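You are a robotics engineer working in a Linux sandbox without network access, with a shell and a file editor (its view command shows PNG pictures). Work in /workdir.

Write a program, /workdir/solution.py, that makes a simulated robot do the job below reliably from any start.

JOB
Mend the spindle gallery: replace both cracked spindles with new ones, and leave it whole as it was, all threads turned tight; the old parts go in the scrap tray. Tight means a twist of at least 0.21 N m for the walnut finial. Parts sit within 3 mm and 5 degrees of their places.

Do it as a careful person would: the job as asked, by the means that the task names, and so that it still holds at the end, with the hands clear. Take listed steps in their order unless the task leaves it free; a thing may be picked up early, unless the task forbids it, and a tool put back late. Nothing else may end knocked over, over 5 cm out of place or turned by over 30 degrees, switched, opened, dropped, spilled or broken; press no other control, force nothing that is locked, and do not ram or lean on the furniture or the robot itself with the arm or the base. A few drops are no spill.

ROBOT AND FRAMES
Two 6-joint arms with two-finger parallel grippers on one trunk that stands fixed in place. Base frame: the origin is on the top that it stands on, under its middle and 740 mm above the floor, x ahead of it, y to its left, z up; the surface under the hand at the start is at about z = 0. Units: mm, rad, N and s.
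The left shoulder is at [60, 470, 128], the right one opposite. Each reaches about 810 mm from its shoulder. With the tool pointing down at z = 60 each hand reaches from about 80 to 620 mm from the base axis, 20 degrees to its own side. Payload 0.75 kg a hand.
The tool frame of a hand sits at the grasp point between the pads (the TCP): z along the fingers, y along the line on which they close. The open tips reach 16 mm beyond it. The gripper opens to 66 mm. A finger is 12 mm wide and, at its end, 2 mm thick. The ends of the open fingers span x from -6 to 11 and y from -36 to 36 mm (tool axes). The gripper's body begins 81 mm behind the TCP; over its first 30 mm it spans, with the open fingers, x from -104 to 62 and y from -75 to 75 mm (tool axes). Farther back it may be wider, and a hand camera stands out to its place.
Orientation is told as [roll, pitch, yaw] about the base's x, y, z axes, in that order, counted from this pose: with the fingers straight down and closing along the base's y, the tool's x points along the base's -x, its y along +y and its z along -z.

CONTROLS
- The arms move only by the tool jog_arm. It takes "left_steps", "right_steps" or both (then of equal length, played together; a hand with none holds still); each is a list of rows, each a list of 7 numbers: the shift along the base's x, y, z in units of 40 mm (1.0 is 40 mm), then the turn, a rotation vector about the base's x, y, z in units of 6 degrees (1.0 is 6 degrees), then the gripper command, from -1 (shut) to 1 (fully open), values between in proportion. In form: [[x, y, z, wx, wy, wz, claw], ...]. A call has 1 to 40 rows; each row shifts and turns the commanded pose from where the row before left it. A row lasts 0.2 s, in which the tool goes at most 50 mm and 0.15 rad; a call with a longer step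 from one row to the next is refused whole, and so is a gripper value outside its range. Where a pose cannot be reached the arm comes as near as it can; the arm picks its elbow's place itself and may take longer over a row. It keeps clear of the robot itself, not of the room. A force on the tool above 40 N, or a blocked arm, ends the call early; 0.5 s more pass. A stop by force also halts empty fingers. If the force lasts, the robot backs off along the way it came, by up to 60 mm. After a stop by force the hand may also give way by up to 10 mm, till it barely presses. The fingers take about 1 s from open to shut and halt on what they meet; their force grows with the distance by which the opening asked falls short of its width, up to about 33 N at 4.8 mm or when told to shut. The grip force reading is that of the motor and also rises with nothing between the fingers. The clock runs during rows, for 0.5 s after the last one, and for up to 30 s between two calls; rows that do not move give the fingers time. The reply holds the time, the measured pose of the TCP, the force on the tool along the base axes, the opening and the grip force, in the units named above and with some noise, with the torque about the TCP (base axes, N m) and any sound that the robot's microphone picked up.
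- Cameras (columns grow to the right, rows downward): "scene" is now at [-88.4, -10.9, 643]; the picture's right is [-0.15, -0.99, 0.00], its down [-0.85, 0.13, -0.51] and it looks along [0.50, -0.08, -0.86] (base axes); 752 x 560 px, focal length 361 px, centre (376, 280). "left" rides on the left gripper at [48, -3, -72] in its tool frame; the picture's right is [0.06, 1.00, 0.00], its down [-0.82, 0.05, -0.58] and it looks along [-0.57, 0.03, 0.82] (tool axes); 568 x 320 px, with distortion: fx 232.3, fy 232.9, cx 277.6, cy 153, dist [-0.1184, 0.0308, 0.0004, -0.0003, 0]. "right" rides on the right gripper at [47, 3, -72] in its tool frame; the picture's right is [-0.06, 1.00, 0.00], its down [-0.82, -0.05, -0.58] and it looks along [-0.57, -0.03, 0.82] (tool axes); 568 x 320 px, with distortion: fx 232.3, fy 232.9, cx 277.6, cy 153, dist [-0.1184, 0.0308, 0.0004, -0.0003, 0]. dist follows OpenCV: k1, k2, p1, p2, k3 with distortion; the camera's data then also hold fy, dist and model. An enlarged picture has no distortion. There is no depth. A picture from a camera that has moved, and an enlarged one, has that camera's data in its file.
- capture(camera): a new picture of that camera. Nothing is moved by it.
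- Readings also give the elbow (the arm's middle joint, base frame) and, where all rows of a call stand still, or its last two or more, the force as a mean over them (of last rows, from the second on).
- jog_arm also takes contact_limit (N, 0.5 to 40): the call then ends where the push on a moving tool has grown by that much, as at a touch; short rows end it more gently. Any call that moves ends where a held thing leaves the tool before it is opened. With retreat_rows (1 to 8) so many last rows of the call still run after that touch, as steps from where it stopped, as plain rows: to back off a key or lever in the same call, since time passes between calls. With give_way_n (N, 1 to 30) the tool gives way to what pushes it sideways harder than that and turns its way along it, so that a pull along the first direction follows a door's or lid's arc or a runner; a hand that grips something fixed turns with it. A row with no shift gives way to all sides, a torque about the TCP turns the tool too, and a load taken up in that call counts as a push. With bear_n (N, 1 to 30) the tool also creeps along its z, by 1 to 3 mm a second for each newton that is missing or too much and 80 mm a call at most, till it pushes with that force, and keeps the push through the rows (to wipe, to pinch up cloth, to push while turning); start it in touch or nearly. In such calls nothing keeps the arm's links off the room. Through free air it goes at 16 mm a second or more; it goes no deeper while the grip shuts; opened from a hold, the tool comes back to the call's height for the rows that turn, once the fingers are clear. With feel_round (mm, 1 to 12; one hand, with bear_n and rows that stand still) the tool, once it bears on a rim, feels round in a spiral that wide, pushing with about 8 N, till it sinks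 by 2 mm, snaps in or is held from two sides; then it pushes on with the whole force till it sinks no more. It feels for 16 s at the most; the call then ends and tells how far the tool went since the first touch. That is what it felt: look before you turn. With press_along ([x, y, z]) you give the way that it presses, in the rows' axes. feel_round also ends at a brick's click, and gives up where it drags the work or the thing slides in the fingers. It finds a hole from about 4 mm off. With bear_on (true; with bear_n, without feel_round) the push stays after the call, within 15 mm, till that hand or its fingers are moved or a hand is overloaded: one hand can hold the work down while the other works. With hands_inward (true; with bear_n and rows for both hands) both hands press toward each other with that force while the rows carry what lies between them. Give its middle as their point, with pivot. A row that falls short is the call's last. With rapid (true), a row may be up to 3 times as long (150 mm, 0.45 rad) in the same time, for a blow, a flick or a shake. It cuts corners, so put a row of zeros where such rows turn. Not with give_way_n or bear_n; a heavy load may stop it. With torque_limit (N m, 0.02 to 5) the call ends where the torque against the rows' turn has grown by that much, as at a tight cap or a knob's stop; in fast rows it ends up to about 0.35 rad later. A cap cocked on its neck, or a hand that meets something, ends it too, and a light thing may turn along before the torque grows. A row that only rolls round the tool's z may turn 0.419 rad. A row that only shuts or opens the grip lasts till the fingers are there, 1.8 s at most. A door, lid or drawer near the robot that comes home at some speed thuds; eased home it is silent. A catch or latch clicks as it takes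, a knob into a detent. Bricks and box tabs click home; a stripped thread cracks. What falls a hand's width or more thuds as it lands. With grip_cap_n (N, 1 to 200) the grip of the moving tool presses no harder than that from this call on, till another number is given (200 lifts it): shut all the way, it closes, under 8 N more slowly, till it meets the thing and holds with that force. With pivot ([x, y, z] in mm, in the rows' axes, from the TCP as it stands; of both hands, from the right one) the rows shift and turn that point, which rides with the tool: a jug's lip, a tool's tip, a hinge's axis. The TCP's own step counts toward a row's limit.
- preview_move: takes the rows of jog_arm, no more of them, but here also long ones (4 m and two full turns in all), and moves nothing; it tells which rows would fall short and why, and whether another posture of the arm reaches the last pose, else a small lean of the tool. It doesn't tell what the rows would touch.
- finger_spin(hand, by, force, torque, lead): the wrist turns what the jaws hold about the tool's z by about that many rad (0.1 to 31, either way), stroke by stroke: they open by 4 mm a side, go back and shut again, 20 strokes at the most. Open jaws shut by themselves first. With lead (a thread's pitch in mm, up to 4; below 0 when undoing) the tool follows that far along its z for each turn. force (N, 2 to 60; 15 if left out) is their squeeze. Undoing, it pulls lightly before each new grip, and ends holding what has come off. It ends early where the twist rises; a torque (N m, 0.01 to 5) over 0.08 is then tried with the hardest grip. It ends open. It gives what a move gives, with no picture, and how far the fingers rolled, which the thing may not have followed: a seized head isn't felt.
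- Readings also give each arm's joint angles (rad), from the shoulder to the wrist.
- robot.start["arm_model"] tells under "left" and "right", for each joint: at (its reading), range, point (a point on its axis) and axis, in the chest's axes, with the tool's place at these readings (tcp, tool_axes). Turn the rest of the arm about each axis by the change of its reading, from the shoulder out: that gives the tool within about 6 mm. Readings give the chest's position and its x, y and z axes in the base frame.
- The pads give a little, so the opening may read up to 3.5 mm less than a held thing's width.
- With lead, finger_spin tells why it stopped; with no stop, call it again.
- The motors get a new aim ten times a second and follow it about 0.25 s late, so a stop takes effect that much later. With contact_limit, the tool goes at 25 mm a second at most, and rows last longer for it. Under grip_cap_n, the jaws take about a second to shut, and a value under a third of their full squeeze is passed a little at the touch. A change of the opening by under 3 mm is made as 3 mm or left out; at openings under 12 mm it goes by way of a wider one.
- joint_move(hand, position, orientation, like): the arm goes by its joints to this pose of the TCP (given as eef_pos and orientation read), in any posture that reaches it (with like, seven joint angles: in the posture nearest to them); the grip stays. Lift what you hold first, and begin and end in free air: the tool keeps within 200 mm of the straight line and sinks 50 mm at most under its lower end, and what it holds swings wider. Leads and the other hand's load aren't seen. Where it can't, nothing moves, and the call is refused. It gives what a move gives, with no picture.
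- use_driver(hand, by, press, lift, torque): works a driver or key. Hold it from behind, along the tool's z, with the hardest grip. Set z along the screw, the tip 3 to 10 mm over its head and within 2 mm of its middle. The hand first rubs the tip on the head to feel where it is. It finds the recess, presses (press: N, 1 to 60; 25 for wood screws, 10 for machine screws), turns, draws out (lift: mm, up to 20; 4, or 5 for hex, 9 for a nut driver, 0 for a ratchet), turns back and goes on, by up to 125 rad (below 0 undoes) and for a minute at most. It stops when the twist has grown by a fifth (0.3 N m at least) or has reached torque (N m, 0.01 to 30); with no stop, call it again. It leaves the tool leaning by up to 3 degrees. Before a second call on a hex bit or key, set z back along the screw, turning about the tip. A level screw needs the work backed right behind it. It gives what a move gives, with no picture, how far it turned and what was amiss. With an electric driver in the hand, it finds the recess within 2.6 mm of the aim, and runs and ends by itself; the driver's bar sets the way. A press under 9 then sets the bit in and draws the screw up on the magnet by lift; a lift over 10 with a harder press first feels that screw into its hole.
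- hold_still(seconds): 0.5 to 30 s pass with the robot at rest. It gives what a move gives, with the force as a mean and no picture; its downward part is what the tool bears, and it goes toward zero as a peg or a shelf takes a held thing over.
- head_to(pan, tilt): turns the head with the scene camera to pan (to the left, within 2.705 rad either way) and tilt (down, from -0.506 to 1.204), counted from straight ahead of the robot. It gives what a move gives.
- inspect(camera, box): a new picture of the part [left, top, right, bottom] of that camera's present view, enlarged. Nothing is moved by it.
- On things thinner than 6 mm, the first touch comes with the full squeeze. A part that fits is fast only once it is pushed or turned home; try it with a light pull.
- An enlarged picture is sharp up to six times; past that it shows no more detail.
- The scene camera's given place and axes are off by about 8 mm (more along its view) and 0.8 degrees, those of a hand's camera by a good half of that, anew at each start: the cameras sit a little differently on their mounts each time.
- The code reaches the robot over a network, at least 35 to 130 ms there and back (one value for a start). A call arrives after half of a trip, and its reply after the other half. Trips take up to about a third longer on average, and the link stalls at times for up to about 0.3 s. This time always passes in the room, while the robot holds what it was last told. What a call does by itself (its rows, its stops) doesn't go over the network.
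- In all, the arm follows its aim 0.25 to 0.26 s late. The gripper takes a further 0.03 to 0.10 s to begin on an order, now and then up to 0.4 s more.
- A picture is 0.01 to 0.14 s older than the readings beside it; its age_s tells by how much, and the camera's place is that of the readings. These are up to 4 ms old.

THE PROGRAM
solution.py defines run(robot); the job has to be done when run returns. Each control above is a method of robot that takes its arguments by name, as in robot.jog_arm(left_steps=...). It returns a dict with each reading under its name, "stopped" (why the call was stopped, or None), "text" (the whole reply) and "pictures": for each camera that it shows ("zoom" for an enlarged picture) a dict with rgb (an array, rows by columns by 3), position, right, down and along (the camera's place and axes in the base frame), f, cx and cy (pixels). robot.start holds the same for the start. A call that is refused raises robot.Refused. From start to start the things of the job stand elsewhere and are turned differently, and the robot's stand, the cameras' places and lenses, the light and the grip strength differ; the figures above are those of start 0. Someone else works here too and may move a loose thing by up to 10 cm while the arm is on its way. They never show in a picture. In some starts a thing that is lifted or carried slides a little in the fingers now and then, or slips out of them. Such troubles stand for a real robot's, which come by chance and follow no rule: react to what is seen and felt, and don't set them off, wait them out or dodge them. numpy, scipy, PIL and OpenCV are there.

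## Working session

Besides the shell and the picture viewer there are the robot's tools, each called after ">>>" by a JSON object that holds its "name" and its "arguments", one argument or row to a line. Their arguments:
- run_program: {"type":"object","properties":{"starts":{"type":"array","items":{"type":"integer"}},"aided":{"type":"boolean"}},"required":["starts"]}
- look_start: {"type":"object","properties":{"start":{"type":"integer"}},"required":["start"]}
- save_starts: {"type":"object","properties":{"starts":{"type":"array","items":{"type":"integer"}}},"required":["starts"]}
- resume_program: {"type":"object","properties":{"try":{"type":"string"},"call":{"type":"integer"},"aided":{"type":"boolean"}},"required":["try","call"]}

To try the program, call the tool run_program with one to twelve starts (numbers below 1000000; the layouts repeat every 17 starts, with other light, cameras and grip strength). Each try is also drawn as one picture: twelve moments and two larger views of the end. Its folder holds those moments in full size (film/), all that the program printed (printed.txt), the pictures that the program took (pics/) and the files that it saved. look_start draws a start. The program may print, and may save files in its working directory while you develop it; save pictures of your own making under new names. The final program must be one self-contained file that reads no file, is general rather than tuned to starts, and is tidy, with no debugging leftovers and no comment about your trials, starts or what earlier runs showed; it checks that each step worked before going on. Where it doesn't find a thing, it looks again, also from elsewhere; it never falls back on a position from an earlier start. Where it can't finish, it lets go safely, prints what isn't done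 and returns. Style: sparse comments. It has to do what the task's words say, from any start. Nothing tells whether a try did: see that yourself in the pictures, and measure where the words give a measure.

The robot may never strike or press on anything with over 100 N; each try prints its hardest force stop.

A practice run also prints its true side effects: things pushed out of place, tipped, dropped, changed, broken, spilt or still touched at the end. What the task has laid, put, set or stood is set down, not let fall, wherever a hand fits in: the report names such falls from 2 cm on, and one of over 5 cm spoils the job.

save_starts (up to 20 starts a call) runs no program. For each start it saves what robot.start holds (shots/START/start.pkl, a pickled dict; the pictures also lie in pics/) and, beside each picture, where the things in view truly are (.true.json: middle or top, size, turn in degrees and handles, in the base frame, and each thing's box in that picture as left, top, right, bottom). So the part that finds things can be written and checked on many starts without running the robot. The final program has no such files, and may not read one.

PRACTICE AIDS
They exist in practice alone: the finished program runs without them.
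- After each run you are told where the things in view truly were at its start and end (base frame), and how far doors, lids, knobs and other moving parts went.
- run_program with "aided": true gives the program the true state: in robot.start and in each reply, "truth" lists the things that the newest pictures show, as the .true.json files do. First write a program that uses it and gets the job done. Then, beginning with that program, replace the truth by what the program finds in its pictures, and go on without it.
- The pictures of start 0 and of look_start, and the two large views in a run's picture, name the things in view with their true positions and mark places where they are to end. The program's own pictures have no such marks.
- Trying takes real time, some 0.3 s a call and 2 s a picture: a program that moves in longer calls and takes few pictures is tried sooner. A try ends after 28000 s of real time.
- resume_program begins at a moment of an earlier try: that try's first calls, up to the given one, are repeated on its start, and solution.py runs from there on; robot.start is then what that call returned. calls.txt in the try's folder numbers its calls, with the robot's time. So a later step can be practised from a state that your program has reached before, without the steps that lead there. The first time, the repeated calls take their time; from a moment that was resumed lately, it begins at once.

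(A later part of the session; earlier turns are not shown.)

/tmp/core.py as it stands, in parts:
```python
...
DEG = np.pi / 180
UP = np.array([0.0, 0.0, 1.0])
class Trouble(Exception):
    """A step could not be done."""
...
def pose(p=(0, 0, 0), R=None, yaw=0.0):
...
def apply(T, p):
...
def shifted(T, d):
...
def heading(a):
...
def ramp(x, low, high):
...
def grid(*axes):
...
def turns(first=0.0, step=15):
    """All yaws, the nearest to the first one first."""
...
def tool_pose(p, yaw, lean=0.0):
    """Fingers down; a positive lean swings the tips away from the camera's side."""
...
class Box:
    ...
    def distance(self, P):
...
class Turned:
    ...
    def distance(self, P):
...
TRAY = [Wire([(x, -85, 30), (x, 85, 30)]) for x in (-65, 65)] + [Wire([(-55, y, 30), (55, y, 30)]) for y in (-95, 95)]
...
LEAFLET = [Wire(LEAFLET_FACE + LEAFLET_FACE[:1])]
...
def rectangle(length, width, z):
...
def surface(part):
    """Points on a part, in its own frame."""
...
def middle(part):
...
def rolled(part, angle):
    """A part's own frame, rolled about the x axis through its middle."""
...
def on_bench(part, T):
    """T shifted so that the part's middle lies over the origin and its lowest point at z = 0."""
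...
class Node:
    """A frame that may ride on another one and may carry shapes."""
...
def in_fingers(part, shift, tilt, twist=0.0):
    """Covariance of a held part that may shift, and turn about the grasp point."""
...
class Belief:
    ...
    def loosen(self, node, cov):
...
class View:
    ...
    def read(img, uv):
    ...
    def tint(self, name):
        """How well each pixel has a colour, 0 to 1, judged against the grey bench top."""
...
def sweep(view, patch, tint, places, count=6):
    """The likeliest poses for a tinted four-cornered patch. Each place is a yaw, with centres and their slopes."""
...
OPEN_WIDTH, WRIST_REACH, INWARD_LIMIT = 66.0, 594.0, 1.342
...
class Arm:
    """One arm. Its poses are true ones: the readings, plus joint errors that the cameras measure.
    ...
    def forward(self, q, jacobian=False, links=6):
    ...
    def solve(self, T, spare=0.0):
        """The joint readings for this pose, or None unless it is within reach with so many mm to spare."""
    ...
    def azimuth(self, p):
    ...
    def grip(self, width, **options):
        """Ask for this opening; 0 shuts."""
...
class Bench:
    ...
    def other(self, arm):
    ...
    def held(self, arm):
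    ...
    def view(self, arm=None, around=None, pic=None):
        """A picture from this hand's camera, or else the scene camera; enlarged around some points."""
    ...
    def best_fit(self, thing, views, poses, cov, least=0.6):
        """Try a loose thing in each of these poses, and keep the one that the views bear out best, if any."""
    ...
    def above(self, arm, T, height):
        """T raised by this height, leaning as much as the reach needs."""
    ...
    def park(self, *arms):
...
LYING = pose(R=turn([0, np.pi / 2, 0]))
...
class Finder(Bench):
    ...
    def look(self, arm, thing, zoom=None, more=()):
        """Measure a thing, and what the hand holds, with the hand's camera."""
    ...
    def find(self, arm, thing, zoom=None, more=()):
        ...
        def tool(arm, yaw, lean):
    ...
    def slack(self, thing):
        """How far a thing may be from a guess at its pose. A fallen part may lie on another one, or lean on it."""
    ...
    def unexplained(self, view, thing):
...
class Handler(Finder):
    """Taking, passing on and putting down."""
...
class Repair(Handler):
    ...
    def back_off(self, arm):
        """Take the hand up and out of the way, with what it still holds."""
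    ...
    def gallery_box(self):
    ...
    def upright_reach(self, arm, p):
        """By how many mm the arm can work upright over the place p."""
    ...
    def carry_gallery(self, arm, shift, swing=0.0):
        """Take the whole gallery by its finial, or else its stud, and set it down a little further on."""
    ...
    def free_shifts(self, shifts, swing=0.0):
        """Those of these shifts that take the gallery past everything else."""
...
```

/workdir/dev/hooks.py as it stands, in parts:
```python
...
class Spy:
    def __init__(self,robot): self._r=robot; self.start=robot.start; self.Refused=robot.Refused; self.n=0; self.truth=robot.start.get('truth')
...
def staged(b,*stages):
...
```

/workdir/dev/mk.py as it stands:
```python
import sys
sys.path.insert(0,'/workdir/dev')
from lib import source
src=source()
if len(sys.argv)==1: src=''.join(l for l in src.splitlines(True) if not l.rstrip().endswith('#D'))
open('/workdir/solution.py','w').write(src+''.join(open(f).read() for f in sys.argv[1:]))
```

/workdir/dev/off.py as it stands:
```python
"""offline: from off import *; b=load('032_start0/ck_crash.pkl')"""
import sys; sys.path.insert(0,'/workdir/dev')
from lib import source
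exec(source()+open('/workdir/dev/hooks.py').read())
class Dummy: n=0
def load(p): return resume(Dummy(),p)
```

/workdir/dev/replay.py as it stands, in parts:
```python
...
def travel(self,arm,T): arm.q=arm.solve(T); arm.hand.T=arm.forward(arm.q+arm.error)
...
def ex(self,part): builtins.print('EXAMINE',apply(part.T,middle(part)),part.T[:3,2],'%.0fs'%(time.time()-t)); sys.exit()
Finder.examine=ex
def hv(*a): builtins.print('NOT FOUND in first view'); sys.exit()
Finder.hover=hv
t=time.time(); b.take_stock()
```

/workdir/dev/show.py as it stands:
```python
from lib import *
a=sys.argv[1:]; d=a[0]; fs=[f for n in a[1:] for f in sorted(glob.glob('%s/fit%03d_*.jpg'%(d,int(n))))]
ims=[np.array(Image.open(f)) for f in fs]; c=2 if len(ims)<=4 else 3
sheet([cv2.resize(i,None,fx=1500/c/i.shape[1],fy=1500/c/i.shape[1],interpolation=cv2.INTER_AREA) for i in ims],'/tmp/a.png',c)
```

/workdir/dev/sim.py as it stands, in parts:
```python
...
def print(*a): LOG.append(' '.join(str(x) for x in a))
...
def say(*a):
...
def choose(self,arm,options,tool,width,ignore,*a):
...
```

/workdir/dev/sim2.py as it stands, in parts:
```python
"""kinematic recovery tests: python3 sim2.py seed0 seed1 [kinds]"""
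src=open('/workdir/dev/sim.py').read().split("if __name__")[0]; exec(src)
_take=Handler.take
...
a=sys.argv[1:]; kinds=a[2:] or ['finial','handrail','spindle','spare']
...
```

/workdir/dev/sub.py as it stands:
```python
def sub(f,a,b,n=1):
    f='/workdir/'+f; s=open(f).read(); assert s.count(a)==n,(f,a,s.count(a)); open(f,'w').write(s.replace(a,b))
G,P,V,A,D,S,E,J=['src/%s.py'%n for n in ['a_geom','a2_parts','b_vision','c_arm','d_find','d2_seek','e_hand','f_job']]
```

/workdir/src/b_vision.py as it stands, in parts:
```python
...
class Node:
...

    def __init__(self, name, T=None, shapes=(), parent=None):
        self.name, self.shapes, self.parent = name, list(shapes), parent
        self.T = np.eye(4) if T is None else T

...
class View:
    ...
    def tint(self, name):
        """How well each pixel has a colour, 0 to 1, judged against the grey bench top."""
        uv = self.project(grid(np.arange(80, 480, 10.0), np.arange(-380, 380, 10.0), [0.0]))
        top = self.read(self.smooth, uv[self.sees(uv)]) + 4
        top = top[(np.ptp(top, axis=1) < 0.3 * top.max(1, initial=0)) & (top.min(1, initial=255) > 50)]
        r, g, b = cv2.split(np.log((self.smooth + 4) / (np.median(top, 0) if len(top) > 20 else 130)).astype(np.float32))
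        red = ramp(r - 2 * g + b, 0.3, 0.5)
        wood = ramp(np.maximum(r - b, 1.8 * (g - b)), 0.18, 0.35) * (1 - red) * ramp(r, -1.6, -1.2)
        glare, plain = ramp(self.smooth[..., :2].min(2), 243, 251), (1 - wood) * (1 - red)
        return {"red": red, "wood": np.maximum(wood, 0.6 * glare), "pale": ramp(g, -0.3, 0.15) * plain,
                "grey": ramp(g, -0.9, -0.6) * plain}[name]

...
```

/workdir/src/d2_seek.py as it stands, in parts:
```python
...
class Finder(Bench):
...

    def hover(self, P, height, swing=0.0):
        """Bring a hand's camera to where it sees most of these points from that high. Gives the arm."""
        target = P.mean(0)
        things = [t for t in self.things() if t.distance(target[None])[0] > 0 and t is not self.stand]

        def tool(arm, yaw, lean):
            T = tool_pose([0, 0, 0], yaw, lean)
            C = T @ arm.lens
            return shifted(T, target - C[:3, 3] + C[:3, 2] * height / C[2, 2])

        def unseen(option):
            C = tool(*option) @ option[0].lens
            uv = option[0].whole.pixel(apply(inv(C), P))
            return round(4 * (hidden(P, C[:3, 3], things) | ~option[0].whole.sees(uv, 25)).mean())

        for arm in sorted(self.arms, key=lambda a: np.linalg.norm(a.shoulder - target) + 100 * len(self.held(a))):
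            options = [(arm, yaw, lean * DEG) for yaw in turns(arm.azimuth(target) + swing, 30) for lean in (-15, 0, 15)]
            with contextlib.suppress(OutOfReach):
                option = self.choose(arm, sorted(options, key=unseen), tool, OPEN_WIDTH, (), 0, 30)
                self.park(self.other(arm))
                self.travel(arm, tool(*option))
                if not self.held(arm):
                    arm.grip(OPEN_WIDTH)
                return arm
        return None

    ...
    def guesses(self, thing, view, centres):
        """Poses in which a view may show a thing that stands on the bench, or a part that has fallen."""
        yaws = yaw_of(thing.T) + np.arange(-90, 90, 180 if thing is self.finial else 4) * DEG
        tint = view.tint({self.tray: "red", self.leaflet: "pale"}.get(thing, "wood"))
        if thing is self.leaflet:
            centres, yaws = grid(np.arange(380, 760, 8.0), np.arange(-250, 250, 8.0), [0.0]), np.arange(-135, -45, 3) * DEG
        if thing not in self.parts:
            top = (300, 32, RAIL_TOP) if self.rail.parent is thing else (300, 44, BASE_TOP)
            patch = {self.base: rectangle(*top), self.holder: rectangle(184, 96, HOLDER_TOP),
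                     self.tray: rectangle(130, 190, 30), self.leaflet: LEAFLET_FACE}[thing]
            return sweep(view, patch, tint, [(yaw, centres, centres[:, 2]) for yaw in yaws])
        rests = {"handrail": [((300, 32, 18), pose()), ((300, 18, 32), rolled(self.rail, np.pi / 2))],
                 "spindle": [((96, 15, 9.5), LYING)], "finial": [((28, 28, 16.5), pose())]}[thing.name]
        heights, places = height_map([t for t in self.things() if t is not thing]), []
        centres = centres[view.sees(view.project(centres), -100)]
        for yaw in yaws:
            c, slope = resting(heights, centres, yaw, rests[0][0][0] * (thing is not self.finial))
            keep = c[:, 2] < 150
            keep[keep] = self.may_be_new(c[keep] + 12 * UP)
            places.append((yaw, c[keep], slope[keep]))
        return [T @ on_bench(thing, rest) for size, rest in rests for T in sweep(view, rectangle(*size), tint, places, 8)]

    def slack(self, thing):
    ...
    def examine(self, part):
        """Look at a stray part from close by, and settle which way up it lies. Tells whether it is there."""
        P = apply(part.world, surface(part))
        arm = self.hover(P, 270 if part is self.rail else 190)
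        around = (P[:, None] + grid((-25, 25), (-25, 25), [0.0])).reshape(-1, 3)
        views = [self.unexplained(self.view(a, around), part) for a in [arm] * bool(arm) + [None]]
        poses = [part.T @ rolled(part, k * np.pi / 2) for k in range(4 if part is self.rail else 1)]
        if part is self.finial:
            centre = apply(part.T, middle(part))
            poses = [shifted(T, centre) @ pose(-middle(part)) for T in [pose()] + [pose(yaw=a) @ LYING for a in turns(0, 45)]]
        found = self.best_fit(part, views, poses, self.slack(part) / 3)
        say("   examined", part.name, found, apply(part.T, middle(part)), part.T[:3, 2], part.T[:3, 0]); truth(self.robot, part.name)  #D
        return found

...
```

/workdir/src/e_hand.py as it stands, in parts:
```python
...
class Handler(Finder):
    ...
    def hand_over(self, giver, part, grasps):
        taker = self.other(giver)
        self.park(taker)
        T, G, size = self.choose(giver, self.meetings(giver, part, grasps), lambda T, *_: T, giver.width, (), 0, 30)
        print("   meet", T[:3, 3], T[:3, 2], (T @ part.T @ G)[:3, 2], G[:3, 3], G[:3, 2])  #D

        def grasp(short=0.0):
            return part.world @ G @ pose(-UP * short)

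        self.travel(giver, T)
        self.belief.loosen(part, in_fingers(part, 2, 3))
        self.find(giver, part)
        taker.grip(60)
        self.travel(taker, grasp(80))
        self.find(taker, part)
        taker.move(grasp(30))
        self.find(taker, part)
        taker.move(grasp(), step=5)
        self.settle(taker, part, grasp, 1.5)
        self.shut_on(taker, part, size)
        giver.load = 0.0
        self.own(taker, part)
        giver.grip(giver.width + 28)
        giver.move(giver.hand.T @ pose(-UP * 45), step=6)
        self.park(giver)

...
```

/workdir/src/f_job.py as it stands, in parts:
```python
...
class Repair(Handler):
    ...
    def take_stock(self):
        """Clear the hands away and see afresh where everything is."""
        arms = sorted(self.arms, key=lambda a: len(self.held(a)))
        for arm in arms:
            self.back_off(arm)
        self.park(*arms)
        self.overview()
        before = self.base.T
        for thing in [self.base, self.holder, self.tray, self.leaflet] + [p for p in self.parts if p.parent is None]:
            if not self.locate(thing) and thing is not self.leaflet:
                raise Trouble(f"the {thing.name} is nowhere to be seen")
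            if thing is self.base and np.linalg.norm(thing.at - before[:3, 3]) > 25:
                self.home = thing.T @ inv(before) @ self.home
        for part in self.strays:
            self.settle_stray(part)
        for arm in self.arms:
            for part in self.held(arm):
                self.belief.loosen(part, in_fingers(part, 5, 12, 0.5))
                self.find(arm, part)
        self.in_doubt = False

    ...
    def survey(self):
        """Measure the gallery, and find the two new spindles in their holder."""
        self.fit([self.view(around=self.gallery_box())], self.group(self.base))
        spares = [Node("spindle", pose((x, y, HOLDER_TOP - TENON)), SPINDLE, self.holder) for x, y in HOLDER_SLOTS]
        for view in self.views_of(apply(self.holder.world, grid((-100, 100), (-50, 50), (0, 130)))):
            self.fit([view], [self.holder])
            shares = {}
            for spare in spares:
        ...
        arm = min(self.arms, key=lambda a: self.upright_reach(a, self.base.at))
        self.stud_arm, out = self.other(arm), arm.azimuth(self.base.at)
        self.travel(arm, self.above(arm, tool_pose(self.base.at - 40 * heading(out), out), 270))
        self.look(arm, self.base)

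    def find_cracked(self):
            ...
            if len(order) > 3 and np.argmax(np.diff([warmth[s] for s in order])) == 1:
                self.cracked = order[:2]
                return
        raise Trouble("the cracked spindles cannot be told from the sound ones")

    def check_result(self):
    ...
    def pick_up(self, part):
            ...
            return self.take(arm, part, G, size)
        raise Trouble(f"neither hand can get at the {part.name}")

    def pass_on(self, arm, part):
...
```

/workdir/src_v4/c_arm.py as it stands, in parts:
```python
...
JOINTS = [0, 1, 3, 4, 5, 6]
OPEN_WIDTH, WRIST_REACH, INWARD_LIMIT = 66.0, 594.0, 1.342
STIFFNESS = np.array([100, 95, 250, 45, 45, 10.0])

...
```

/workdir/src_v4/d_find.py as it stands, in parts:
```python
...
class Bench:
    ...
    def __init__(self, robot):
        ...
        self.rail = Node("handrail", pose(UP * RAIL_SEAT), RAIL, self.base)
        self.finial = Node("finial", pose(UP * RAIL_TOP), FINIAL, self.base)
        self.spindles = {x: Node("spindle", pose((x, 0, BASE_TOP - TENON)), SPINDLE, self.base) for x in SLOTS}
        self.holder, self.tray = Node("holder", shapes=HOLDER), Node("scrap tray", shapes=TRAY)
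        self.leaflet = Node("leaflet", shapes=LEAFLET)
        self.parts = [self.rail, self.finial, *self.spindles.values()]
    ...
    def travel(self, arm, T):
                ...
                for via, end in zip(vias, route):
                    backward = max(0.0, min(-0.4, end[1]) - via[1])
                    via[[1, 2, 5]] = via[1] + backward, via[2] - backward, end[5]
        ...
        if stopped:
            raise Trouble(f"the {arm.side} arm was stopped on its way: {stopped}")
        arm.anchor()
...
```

View /tmp/a.png

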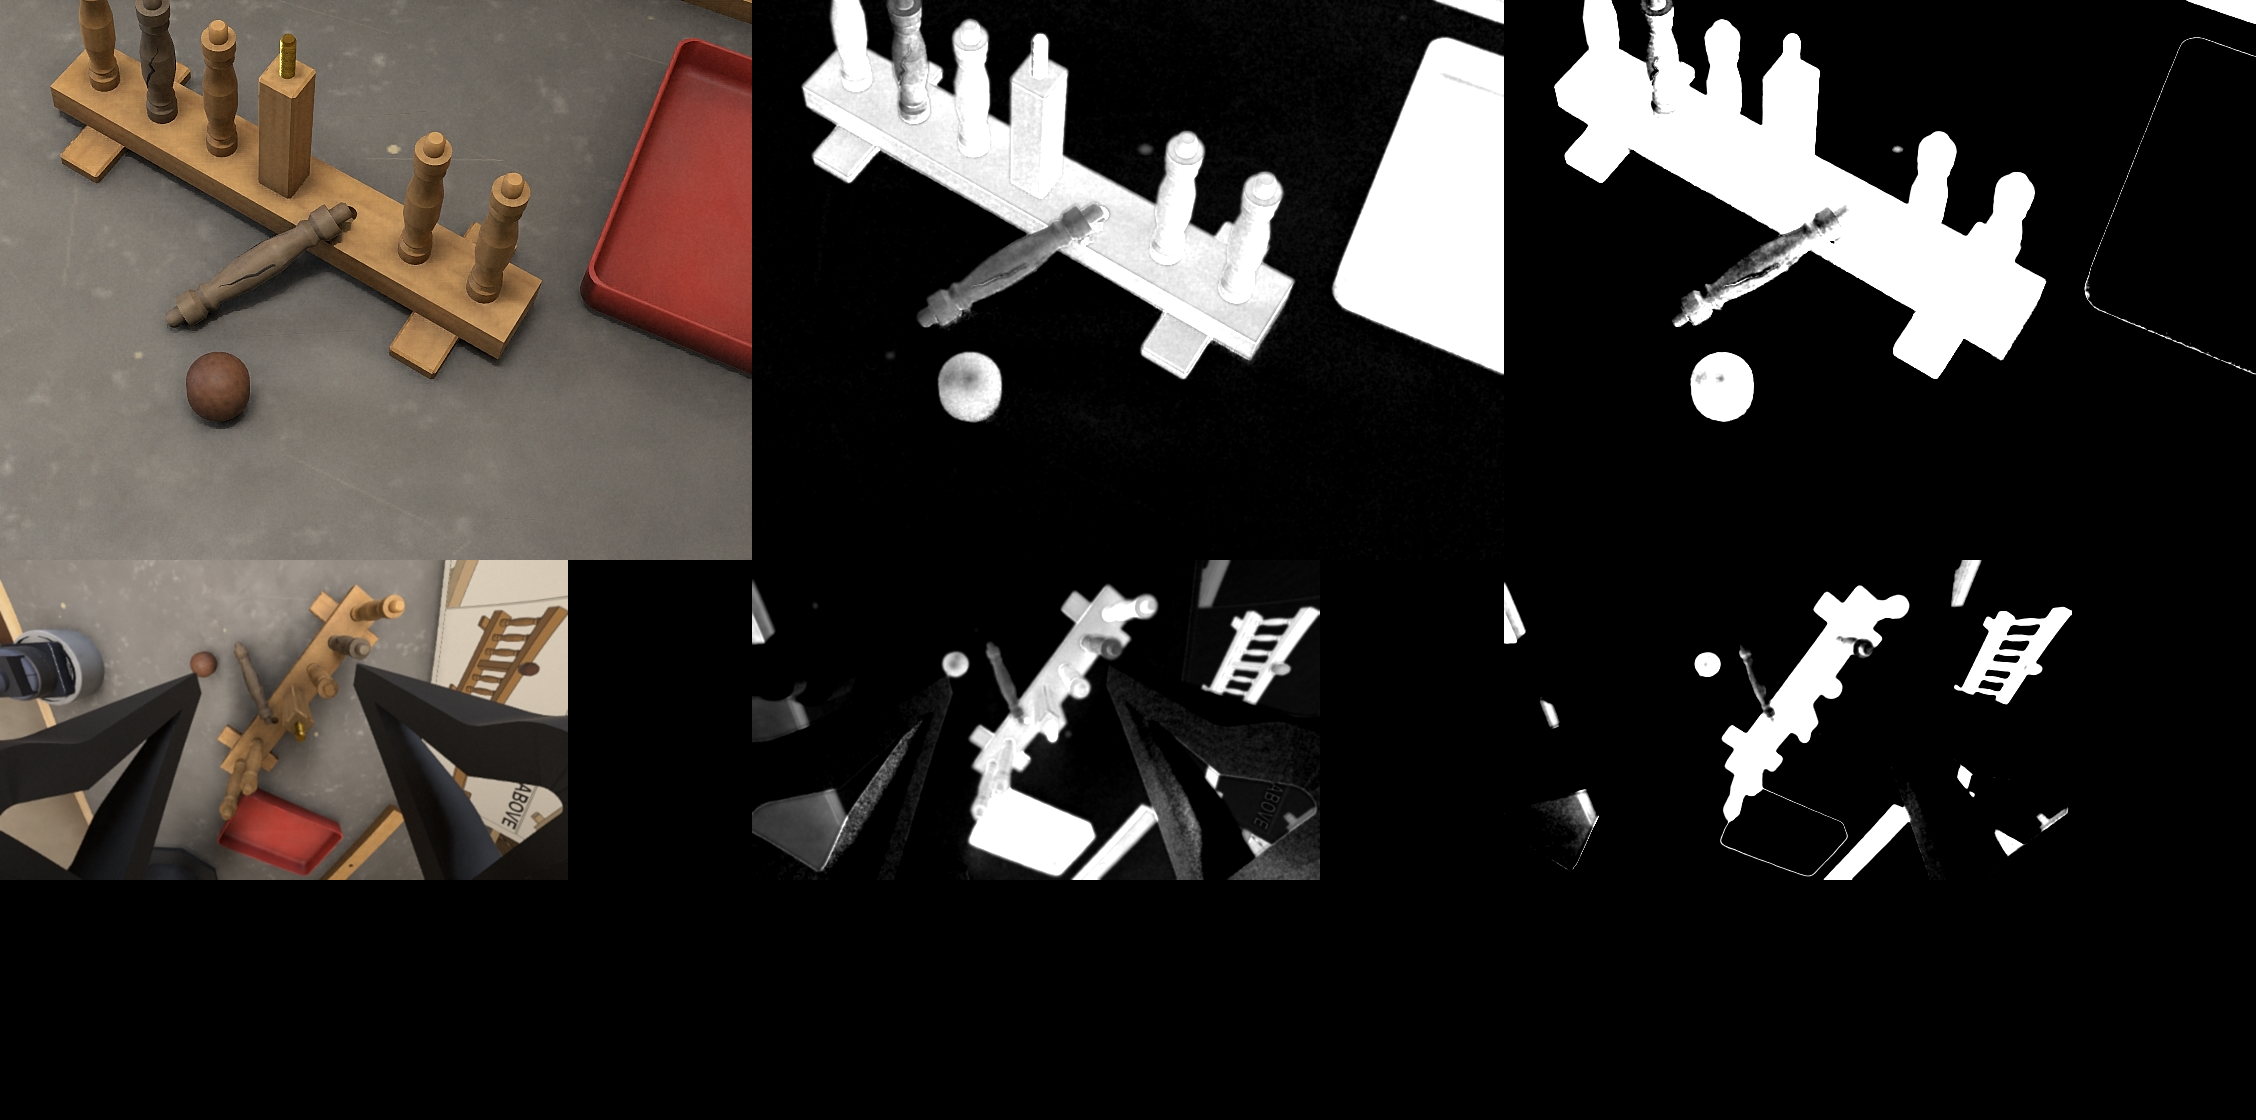

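```bash
cd /workdir/dev && python3 - <<'E'
from sub import *
sub(V,'''    def __init__(self, name, T=None, shapes=(), parent=None):
        self.name, self.shapes, self.parent = name, list(shapes), parent
''','''    def __init__(self, name, T=None, shapes=(), parent=None, colour="oak"):
        self.name, self.shapes, self.parent, self.colour = name, list(shapes), parent, colour
''')
sub(V,'''        return {"red": red, "wood": np.maximum(wood, 0.6 * glare), "pale": ramp(g, -0.3, 0.15) * plain,
                "grey": ramp(g, -0.9, -0.6) * plain}[name]''','''        return {"red": red, "oak": np.maximum(wood, 0.6 * glare), "walnut": wood * ramp(r - 2 * g + b, -0.06, 0.03),
                "weathered": (ramp(r - b, 0.06, 0.14) - ramp(r - b, 0.42, 0.56)) * (1 - red),
                "pale": ramp(g, -0.3, 0.15) * plain, "grey": ramp(g, -0.9, -0.6) * plain}[name]''')
sub(S,'''view.tint({self.tray: "red", self.leaflet: "pale"}.get(thing, "wood"))''','view.tint(thing.colour)')
sub(D,'FINIAL, self.base)','FINIAL, self.base, "walnut")')
sub(D,'Node("scrap tray", shapes=TRAY)','Node("scrap tray", shapes=TRAY, colour="red")')
sub(D,'Node("leaflet", shapes=LEAFLET)','Node("leaflet", shapes=LEAFLET, colour="pale")')
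sub(J,'''                self.cracked = order[:2]
''','''                self.cracked = order[:2]
                for spindle in self.cracked:
                    spindle.colour = "weathered"
''')
E
cat >> hooks.py <<'E'
Node.colour='oak'
_resume3=resume
def resume(robot,path):
    b=_resume3(robot,path); b.finial.colour,b.tray.colour,b.leaflet.colour='walnut','red','pale'
    for s in b.cracked: s.colour='weathered'
    return b
E
python3 replay.py 050_start1 ck_149_take_stock.pkl 190 | tail -n +14;python3 replay.py 050_start4 ck_098_take_stock.pkl 130 | tail -n +6; python3 replay.py 050_start2 ck_240_take_stock.pkl 287 | tail -n +6
```

```text
  fit 56 ['scenez'] spindle 35/0.45 z 5.3
  fit 57 ['scenez'] spindle 55/0.47 z 4.5
  fit 58 ['scenez'] spindle 165/0.91 z 0.9
  fit 59 ['scenez'] spindle 169/0.92 z 0.1
     guess spindle [296.71 -83.45  44.94] 169 0.92 183
  fit 60 ['scenez'] spindle 33/0.42 z 1.2
  fit 61 ['scenez'] spindle 0/0.00 z 0.3
  fit 62 ['scenez'] spindle 0/0.00 z 0.1
   located spindle [301.55 -83.75 109.41] [296.71 -83.45  44.94] 52 -65
EXAMINE [276.04 -32.98  25.18] [-0.36  0.87 -0.34] 5s
  fit 36 ['scenez'] finial 14/0.39 z 4.3
  fit 37 ['scenez'] finial 10/0.11 z 1.0
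  fit 38 ['scenez'] finial 5/0.06 z 1.3
  fit 39 ['scenez'] finial 15/0.22 z 5.4
  fit 40 ['scenez'] finial 25/0.41 z 4.9
  fit 41 ['scenez'] finial 12/0.26 z 2.4
  fit 42 ['scenez'] finial 15/0.45 z 1.9
  fit 43 ['scenez'] finial 16/0.50 z 1.6
  fit 44 ['scenez'] finial 22/0.42 z 2.7
  fit 45 ['scenez'] finial 17/0.35 z 1.9
  fit 46 ['scenez'] finial 17/0.34 z 1.4
  fit 47 ['scenez'] finial 21/0.41 z 1.1
  fit 48 ['scenez'] finial 12/0.52 z 1.3
  fit 49 ['scenez'] finial 0/0.00 z 0.0
  fit 50 ['scenez'] finial 41/0.50 z 0.3
  fit 51 ['scenez'] finial 11/1.00 z 0.7
NOT FOUND in first view
  fit 110 ['scenez'] handrai 340/1.00 z 1.1
  fit 111 ['scenez'] finial 65/1.00 z 0.1
  fit 112 ['scenez'] spindle 74/0.42 z 4.7
  fit 113 ['scenez'] spindle 75/0.41 z 4.0
  fit 114 ['scenez'] spindle 73/0.41 z 3.5
  fit 115 ['scenez'] spindle 76/0.44 z 3.3
  fit 116 ['scenez'] spindle 76/0.46 z 3.4
  fit 117 ['scenez'] spindle 67/0.39 z 3.8
  fit 118 ['scenez'] spindle 66/0.39 z 4.6
  fit 119 ['scenez'] spindle 75/0.50 z 5.2
  fit 120 ['scenez'] spindle 70/0.53 z 5.6
  fit 121 ['scenez'] spindle 121/0.74 z 0.7
  fit 122 ['scenez'] spindle 119/0.74 z 0.1
     guess spindle [221.78 294.77  33.05] 119 0.74 160
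  fit 123 ['scenez'] spindle 16/0.12 z 0.6
  fit 124 ['scenez'] spindle 36/0.21 z 4.6
  fit 125 ['scenez'] spindle 45/0.29 z 1.2
  fit 126 ['scenez'] spindle 18/0.14 z 0.8
  fit 127 ['scenez'] spindle 18/0.22 z 1.3
  fit 128 ['scenez'] spindle 45/0.28 z 1.2
  fit 129 ['scenez'] spindle 11/0.14 z 1.8
   located spindle [188.45 294.49 123.2 ] [221.78 294.77  33.05] 25 -154
EXAMINE [268.82 328.69  32.53] [ 0.81  0.58 -0.01] 5s
```

```bash
cd /workdir/dev && python3 replay.py 050_start4 ck_098_take_stock.pkl 130 >/dev/null; python3 show.py /tmp/rp 48 49 50 51
```

```text
(no output)
```

View /tmp/a.png

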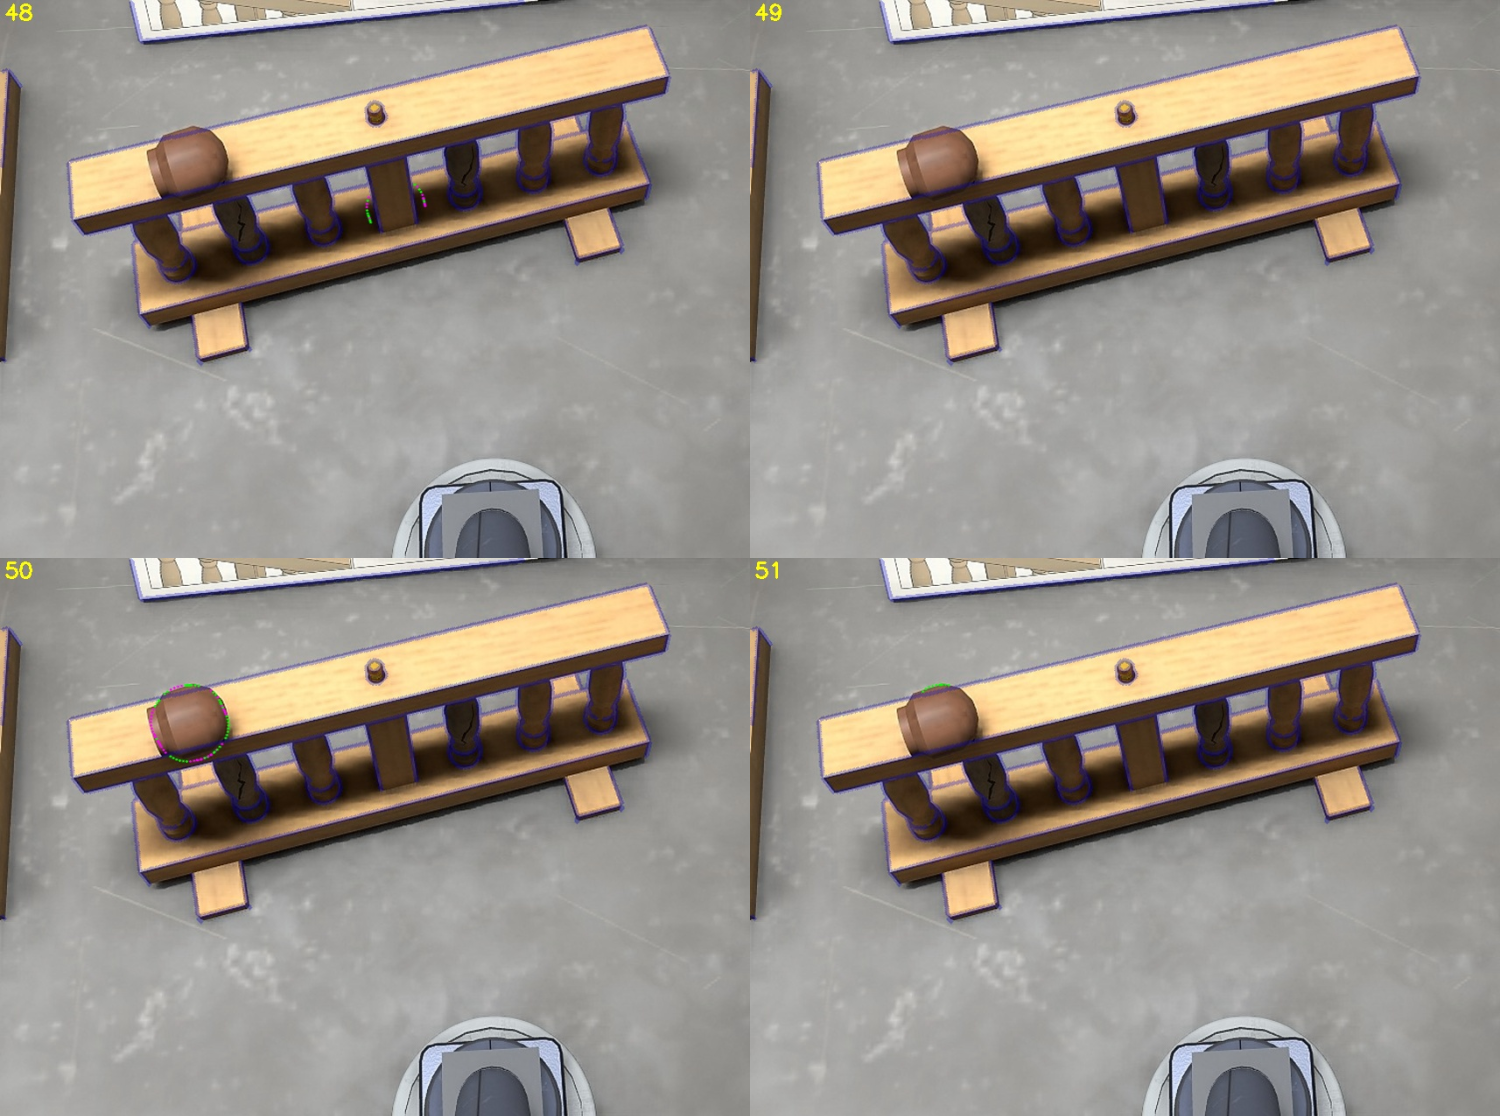

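```bash
cd /workdir/dev && python3 - <<'E'
from sub import *
sub(S,'''        return [T @ on_bench(thing, rest) for size, rest in rests for T in sweep(view, rectangle(*size), tint, places, 8)]
''','''        poses = [T @ on_bench(thing, rest) for size, rest in rests for T in sweep(view, rectangle(*size), tint, places, 8)]
        return [way for T in poses[:4] for way in self.ways_up(thing, T)] if thing is self.finial else poses

    def ways_up(self, part, T):
        """The poses of a part that look much like this one."""
        if part is self.finial:
            ways = [pose()] + [pose(yaw=a) @ LYING for a in turns(0, 45)]
            return [shifted(way, apply(T, middle(part))) @ pose(-middle(part)) for way in ways]
        return [T @ rolled(part, k * np.pi / 2) for k in range(4 if part is self.rail else 1)]
''')
sub(S,'''        poses = [part.T @ rolled(part, k * np.pi / 2) for k in range(4 if part is self.rail else 1)]
        if part is self.finial:
            centre = apply(part.T, middle(part))
            poses = [shifted(T, centre) @ pose(-middle(part)) for T in [pose()] + [pose(yaw=a) @ LYING for a in turns(0, 45)]]
        found = self.best_fit(part, views, poses, self.slack(part) / 3)
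''','''        found = self.best_fit(part, views, self.ways_up(part, part.T), self.slack(part) / 3)
''')
sub(S,'def hover(self, P, height, swing=0.0):','def hover(self, P, height, swing=0.0, arms=None):')
sub(S,'''        for arm in sorted(self.arms, key=lambda a: np.linalg.norm(a.shoulder - target) + 100 * len(self.held(a))):
            options = [(arm, yaw, lean * DEG) for yaw in turns(arm.azimuth(target) + swing, 30) for lean in (-15, 0, 15)]
            with contextlib.suppress(OutOfReach):
                option = self.choose(arm, sorted(options, key=unseen), tool, OPEN_WIDTH, (), 0, 30)
''','''        def elbow_in_front(option):
            q = option[0].solve(tool(*option))
            return q is not None and q[1] > -BACKWARD_LIMIT

        for arm in arms or sorted(self.arms, key=lambda a: np.linalg.norm(a.shoulder - target) + 100 * len(self.held(a))):
            options = [(arm, yaw, lean * DEG) for yaw in turns(arm.azimuth(target) + swing, 30) for lean in (-15, 0, 15)]
            with contextlib.suppress(OutOfReach):
                option = self.choose(arm, filter(elbow_in_front, sorted(options, key=unseen)), tool, OPEN_WIDTH, (), 0, 30)
''')
sub(A,'OPEN_WIDTH, WRIST_REACH, INWARD_LIMIT = 66.0, 594.0, 1.342\n','OPEN_WIDTH, WRIST_REACH, INWARD_LIMIT, BACKWARD_LIMIT = 66.0, 594.0, 1.342, 0.4\n')
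sub(D,'min(-0.4, end[1])','min(-BACKWARD_LIMIT, end[1])')
sub(D,'''            raise Trouble(f"the {arm.side} arm was stopped on its way: {stopped}")''','''            raise (OutOfReach if "reach" in stopped else Trouble)(f"the {arm.side} arm was stopped on its way: {stopped}")''')
sub(J,'''        self.stud_arm, out = self.other(arm), arm.azimuth(self.base.at)
        self.travel(arm, self.above(arm, tool_pose(self.base.at - 40 * heading(out), out), 270))
        self.look(arm, self.base)
''','''        self.stud_arm = self.other(arm)
        if self.hover(self.gallery_box(), 250, arms=[arm]):
            self.look(arm, self.base)
''')
sub(S,'''    def hover(self, P''','''    def check_hold(self, arm, part, shift, tilt):
        """Measure how a part sits in the fingers, from the hand and from the side."""
        self.belief.loosen(part, in_fingers(part, shift, tilt, 0.5))
        self.find(arm, part, more=[self.view(around=self.surroundings(part))])

    def surroundings(self, part):
        return (apply(part.world, surface(part))[:, None] + grid((-25, 25), (-25, 25), [0.0])).reshape(-1, 3)

    def hover(self, P''')
sub(S,'''        P = apply(part.world, surface(part))
        arm = self.hover(P, 270 if part is self.rail else 190)
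        around = (P[:, None] + grid((-25, 25), (-25, 25), [0.0])).reshape(-1, 3)
        views = [self.unexplained(self.view(a, around), part) for a in [arm] * bool(arm) + [None]]
''','''        arm = self.hover(apply(part.world, surface(part)), 270 if part is self.rail else 190)
        views = [self.unexplained(self.view(a, self.surroundings(part)), part) for a in [arm] * bool(arm) + [None]]
''')
sub(E,'''        self.belief.loosen(part, in_fingers(part, 2, 3))
        self.find(giver, part)
''','''        self.check_hold(giver, part, 2, 3)
''')
sub(J,'''                self.belief.loosen(part, in_fingers(part, 5, 12, 0.5))
                self.find(arm, part)
''','''                self.check_hold(arm, part, 5, 12)
''')
sub(J,'''        raise Trouble(f"neither hand can get at the {part.name}")
''','''        self.make_room(part)

    def make_room(self, part):
        """Move the gallery away from a part that neither hand can get at."""
        at, base = apply(part.world, middle(part)), self.base
        shifts = self.free_shifts(np.array([size * heading(a) for size in (0, 30, 45, 60) for a in turns()]))
        shifts = shifts[self.upright_reach(self.stud_arm, base.at + shifts) > -30]
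        gaps = base.distance(at - shifts)
        if not base.distance(at[None])[0] + 10 < gaps.max(initial=0) < 190:
            raise Trouble(f"neither hand can get at the {part.name}")
        say("   make room", shifts[gaps.argmax()], base.distance(at[None]), gaps.max())  #D
        self.carry_gallery(self.stud_arm, shifts[gaps.argmax()])
        self.in_doubt = True
''')
E
python3 replay.py 050_start4 ck_098_take_stock.pkl 130 | grep -v "fit "; grep -n "def ex" -B1 -A3 sim.py >/dev/null; python3 - <<'E'
s=open('/workdir/dev/sim.py').read()
s=s.replace("Finder.examine=ex","Finder.examine=ex\ndef ts(self):\n    for a in self.arms: self.back_off(a)\n    self.park(*self.arms); self.in_doubt=False\nRepair.take_stock=ts")
open('/workdir/dev/sim.py','w').write(s)
E
(python3 sim.py 0 1 2 3 4 5 6 7 8 > /tmp/s1 & python3 sim.py 9 10 11 12 13 14 15 16 > /tmp/s2; wait); cat /tmp/s1 /tmp/s2 | python3 -c "
import sys,re
for l in sys.stdin:
    print(l[:14] if ' ok' in l else l, *re.findall(r\"'(q1|room|route|margin)': (\([^)]*\))\",l))"; python3 sim2.py 11,14,34,38,46 -
```

```text
LOST finial [193.46  59.04 198.93] [193.24  60.27 221.02]
     guess finial [150.61 136.44 158.44] 60 0.63 95
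     guess finial [163.02 152.29 158.94] 68 0.96 70
     guess finial [180.16 136.67 159.6 ] 48 0.62 75
   located finial [193.46  59.04 198.93] [163.02 152.29 158.94] -77 -72
EXAMINE [168.25 136.64 158.94] [ 0.32 -0.95  0.  ] 5s
0 ok 14s right ('margin', "(0.082, 'pick_up')") ('q1', "(-0.4, 'take_spare')") ('route', "(0.238, 'take_rail')") ('room', "(7.22, 'scrap')")
1 ok 15s right ('margin', "(0.08, 'set_finial_aside')") ('q1', "(-0.4, 'insert')") ('route', "(0.291, 'scrap')") ('room', "(7.22, 'scrap')")
2 ok 16s left  ('margin', "(0.07, 'seat_rail')") ('q1', "(-0.45, 'take_spare')") ('route', "(0.076, 'take_rail')") ('room', "(6.98, 'scrap')")
3 ok 18s left  ('margin', "(0.152, 'seat_rail')") ('q1', "(-0.74, 'take_spare')") ('route', "(0.129, 'seat_rail')") ('room', "(6.98, 'scrap')")
4 ok 15s left  ('margin', "(0.056, 'seat_rail')") ('q1', "(-0.738, 'take_spare')") ('route', "(0.139, 'take_rail')") ('room', "(6.988, 'scrap')")
5 ok 12s left  ('margin', "(0.101, 'put_aside')") ('q1', "(-0.4, 'fc')") ('route', "(0.277, 'start_thread')") ('room', "(6.981, 'scrap')")
6 ok 14s right ('margin', "(0.069, 'seat_rail')") ('q1', "(-0.553, 'take_spare')") ('route', "(0.186, 'take_spare')") ('room', "(6.98, 'scrap')")
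7 ok 15s left  ('room', "(5.751, 'bring_within_reach')") ('margin', "(0.103, 'take_rail')") ('q1', "(-0.492, 'take_spare')") ('route', "(0.519, 'take_rail')")
8 ok 14s left  ('margin', "(0.072, 'take_rail')") ('q1', "(-0.4, 'insert')") ('route', "(0.06, 'scrap')") ('room', "(6.981, 'scrap')")
9 ok 14s right ('margin', "(0.109, 'start_thread')") ('q1', "(-0.452, 'scrap')") ('route', "(0.633, 'pass_on')") ('room', "(6.886, 'pick_up')")
10 ok 15s righ ('margin', "(0.049, 'take_spare')") ('q1', "(-0.506, 'take_spare')") ('route', "(0.072, 'insert')") ('room', "(6.98, 'scrap')")
11 ok 15s righ ('margin', "(0.05, 'take_rail')") ('q1', "(-0.427, 'take_spare')") ('route', "(0.633, 'pass_on')") ('room', "(6.307, 'pick_up')")
12 ok 16s left ('margin', "(0.086, 'scrap')") ('q1', "(-0.657, 'take_spare')") ('route', "(0.201, 'start_thread')") ('room', "(6.981, 'scrap')")
13 ok 14s left ('margin', "(0.06, 'pull')") ('q1', "(-0.4, 'put_aside')") ('route', "(0.295, 'take_rail')") ('room', "(7.22, 'scrap')")
14 ok 14s left ('room', "(6.981, 'scrap')") ('margin', "(0.045, 'take_rail')") ('q1', "(-0.672, 'take_spare')") ('route', "(0.149, 'insert')")
15 ok 15s left ('room', "(6.981, 'scrap')") ('margin', "(0.076, 'put_aside')") ('q1', "(-0.615, 'take_spare')") ('route', "(0.351, 'unscrew')")
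16 ok 15s left ('margin', "(0.046, 'insert')") ('q1', "(-0.409, 'scrap')") ('route', "(0.104, 'insert')") ('room', "(6.981, 'scrap')")
11 spare k0 [220. 336.] gap 9 r FAILED ('TROUBLE', 7, 'pick_up', Trouble('neither hand can get at the spindle')) 12s pick_up
14 spindle k3 [94. 14.] gap 22 l FAILED ('TROUBLE', 7, 'pick_up', Trouble('neither hand can get at the spindle')) 10s pick_up ts pick_up
34 spindle k0 [167. -12.] gap 16 r ok 11s pick_up ts pick_up R15 scrap <lambda>
38 spindle k1 [272.  59.] gap 6 l ok 9s pick_up ts pick_up R18 scrap <lambda>
46 spindle k3 [402.  23.] gap 8 l ok 13s pick_up ts pick_up R15 scrap <lambda>
```

```bash
cd /workdir && cat > dev/drop.py <<'E'

DROP={}
_say=say
def say(*a):
    if a[0] in('TROUBLE','GIVING UP','FAILED','DROP'): builtins.print(' '.join(str(x) for x in a)[:110])
    print(*a)
_own=Handler.own
def own(self,arm,part):
    first=not isinstance(part.parent,Hand) and part not in self.strays
    _own(self,arm,part); rng=DROP['rng']; kind='spare' if part in self.spares else part.name
    DROP['at']=None
    if first and DROP['left'] and rng.random()<DROP['p'].get(kind,0):
        DROP['at']=[arm,arm.hand.at,rng.uniform(25,125 if part.name=='spindle' else 75) if rng.random()<.6 else rng.uniform(100,260),kind]
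Handler.own=own
_play2=Arm.play
def play2(self,path,*a,**k):
    at=DROP.get('at')
    if at and at[0] is self and self.load and self.claw==-1:
        i=[i for i,q in enumerate(path) if np.linalg.norm(self.forward(q+self.error)[:3,3]-at[1])>at[2]]
        if i:
            _play2(self,path[:i[0]+1],*a,**k); DROP['at']=None; DROP['left']-=1; say('DROP',at[3],self.robot.n,self.hand.at.round())
            self.grip(self.width+DROP['rng'].uniform(5,9)); self.grip(0); return None
    return _play2(self,path,*a,**k)
Arm.play=play2
def run(robot):
    robot=Spy(robot); DROP.update(rng=np.random.default_rng(int(np.abs(robot.start['left_eef_pos']).sum()*10)),left=3,p=dict(finial=.3,handrail=.3,spindle=.3,spare=.3))
    b=Repair(robot); staged(b,Repair.work)
E
python3 dev/mk.py dev/hooks.py dev/drop.py
```

```text
(no output)
```

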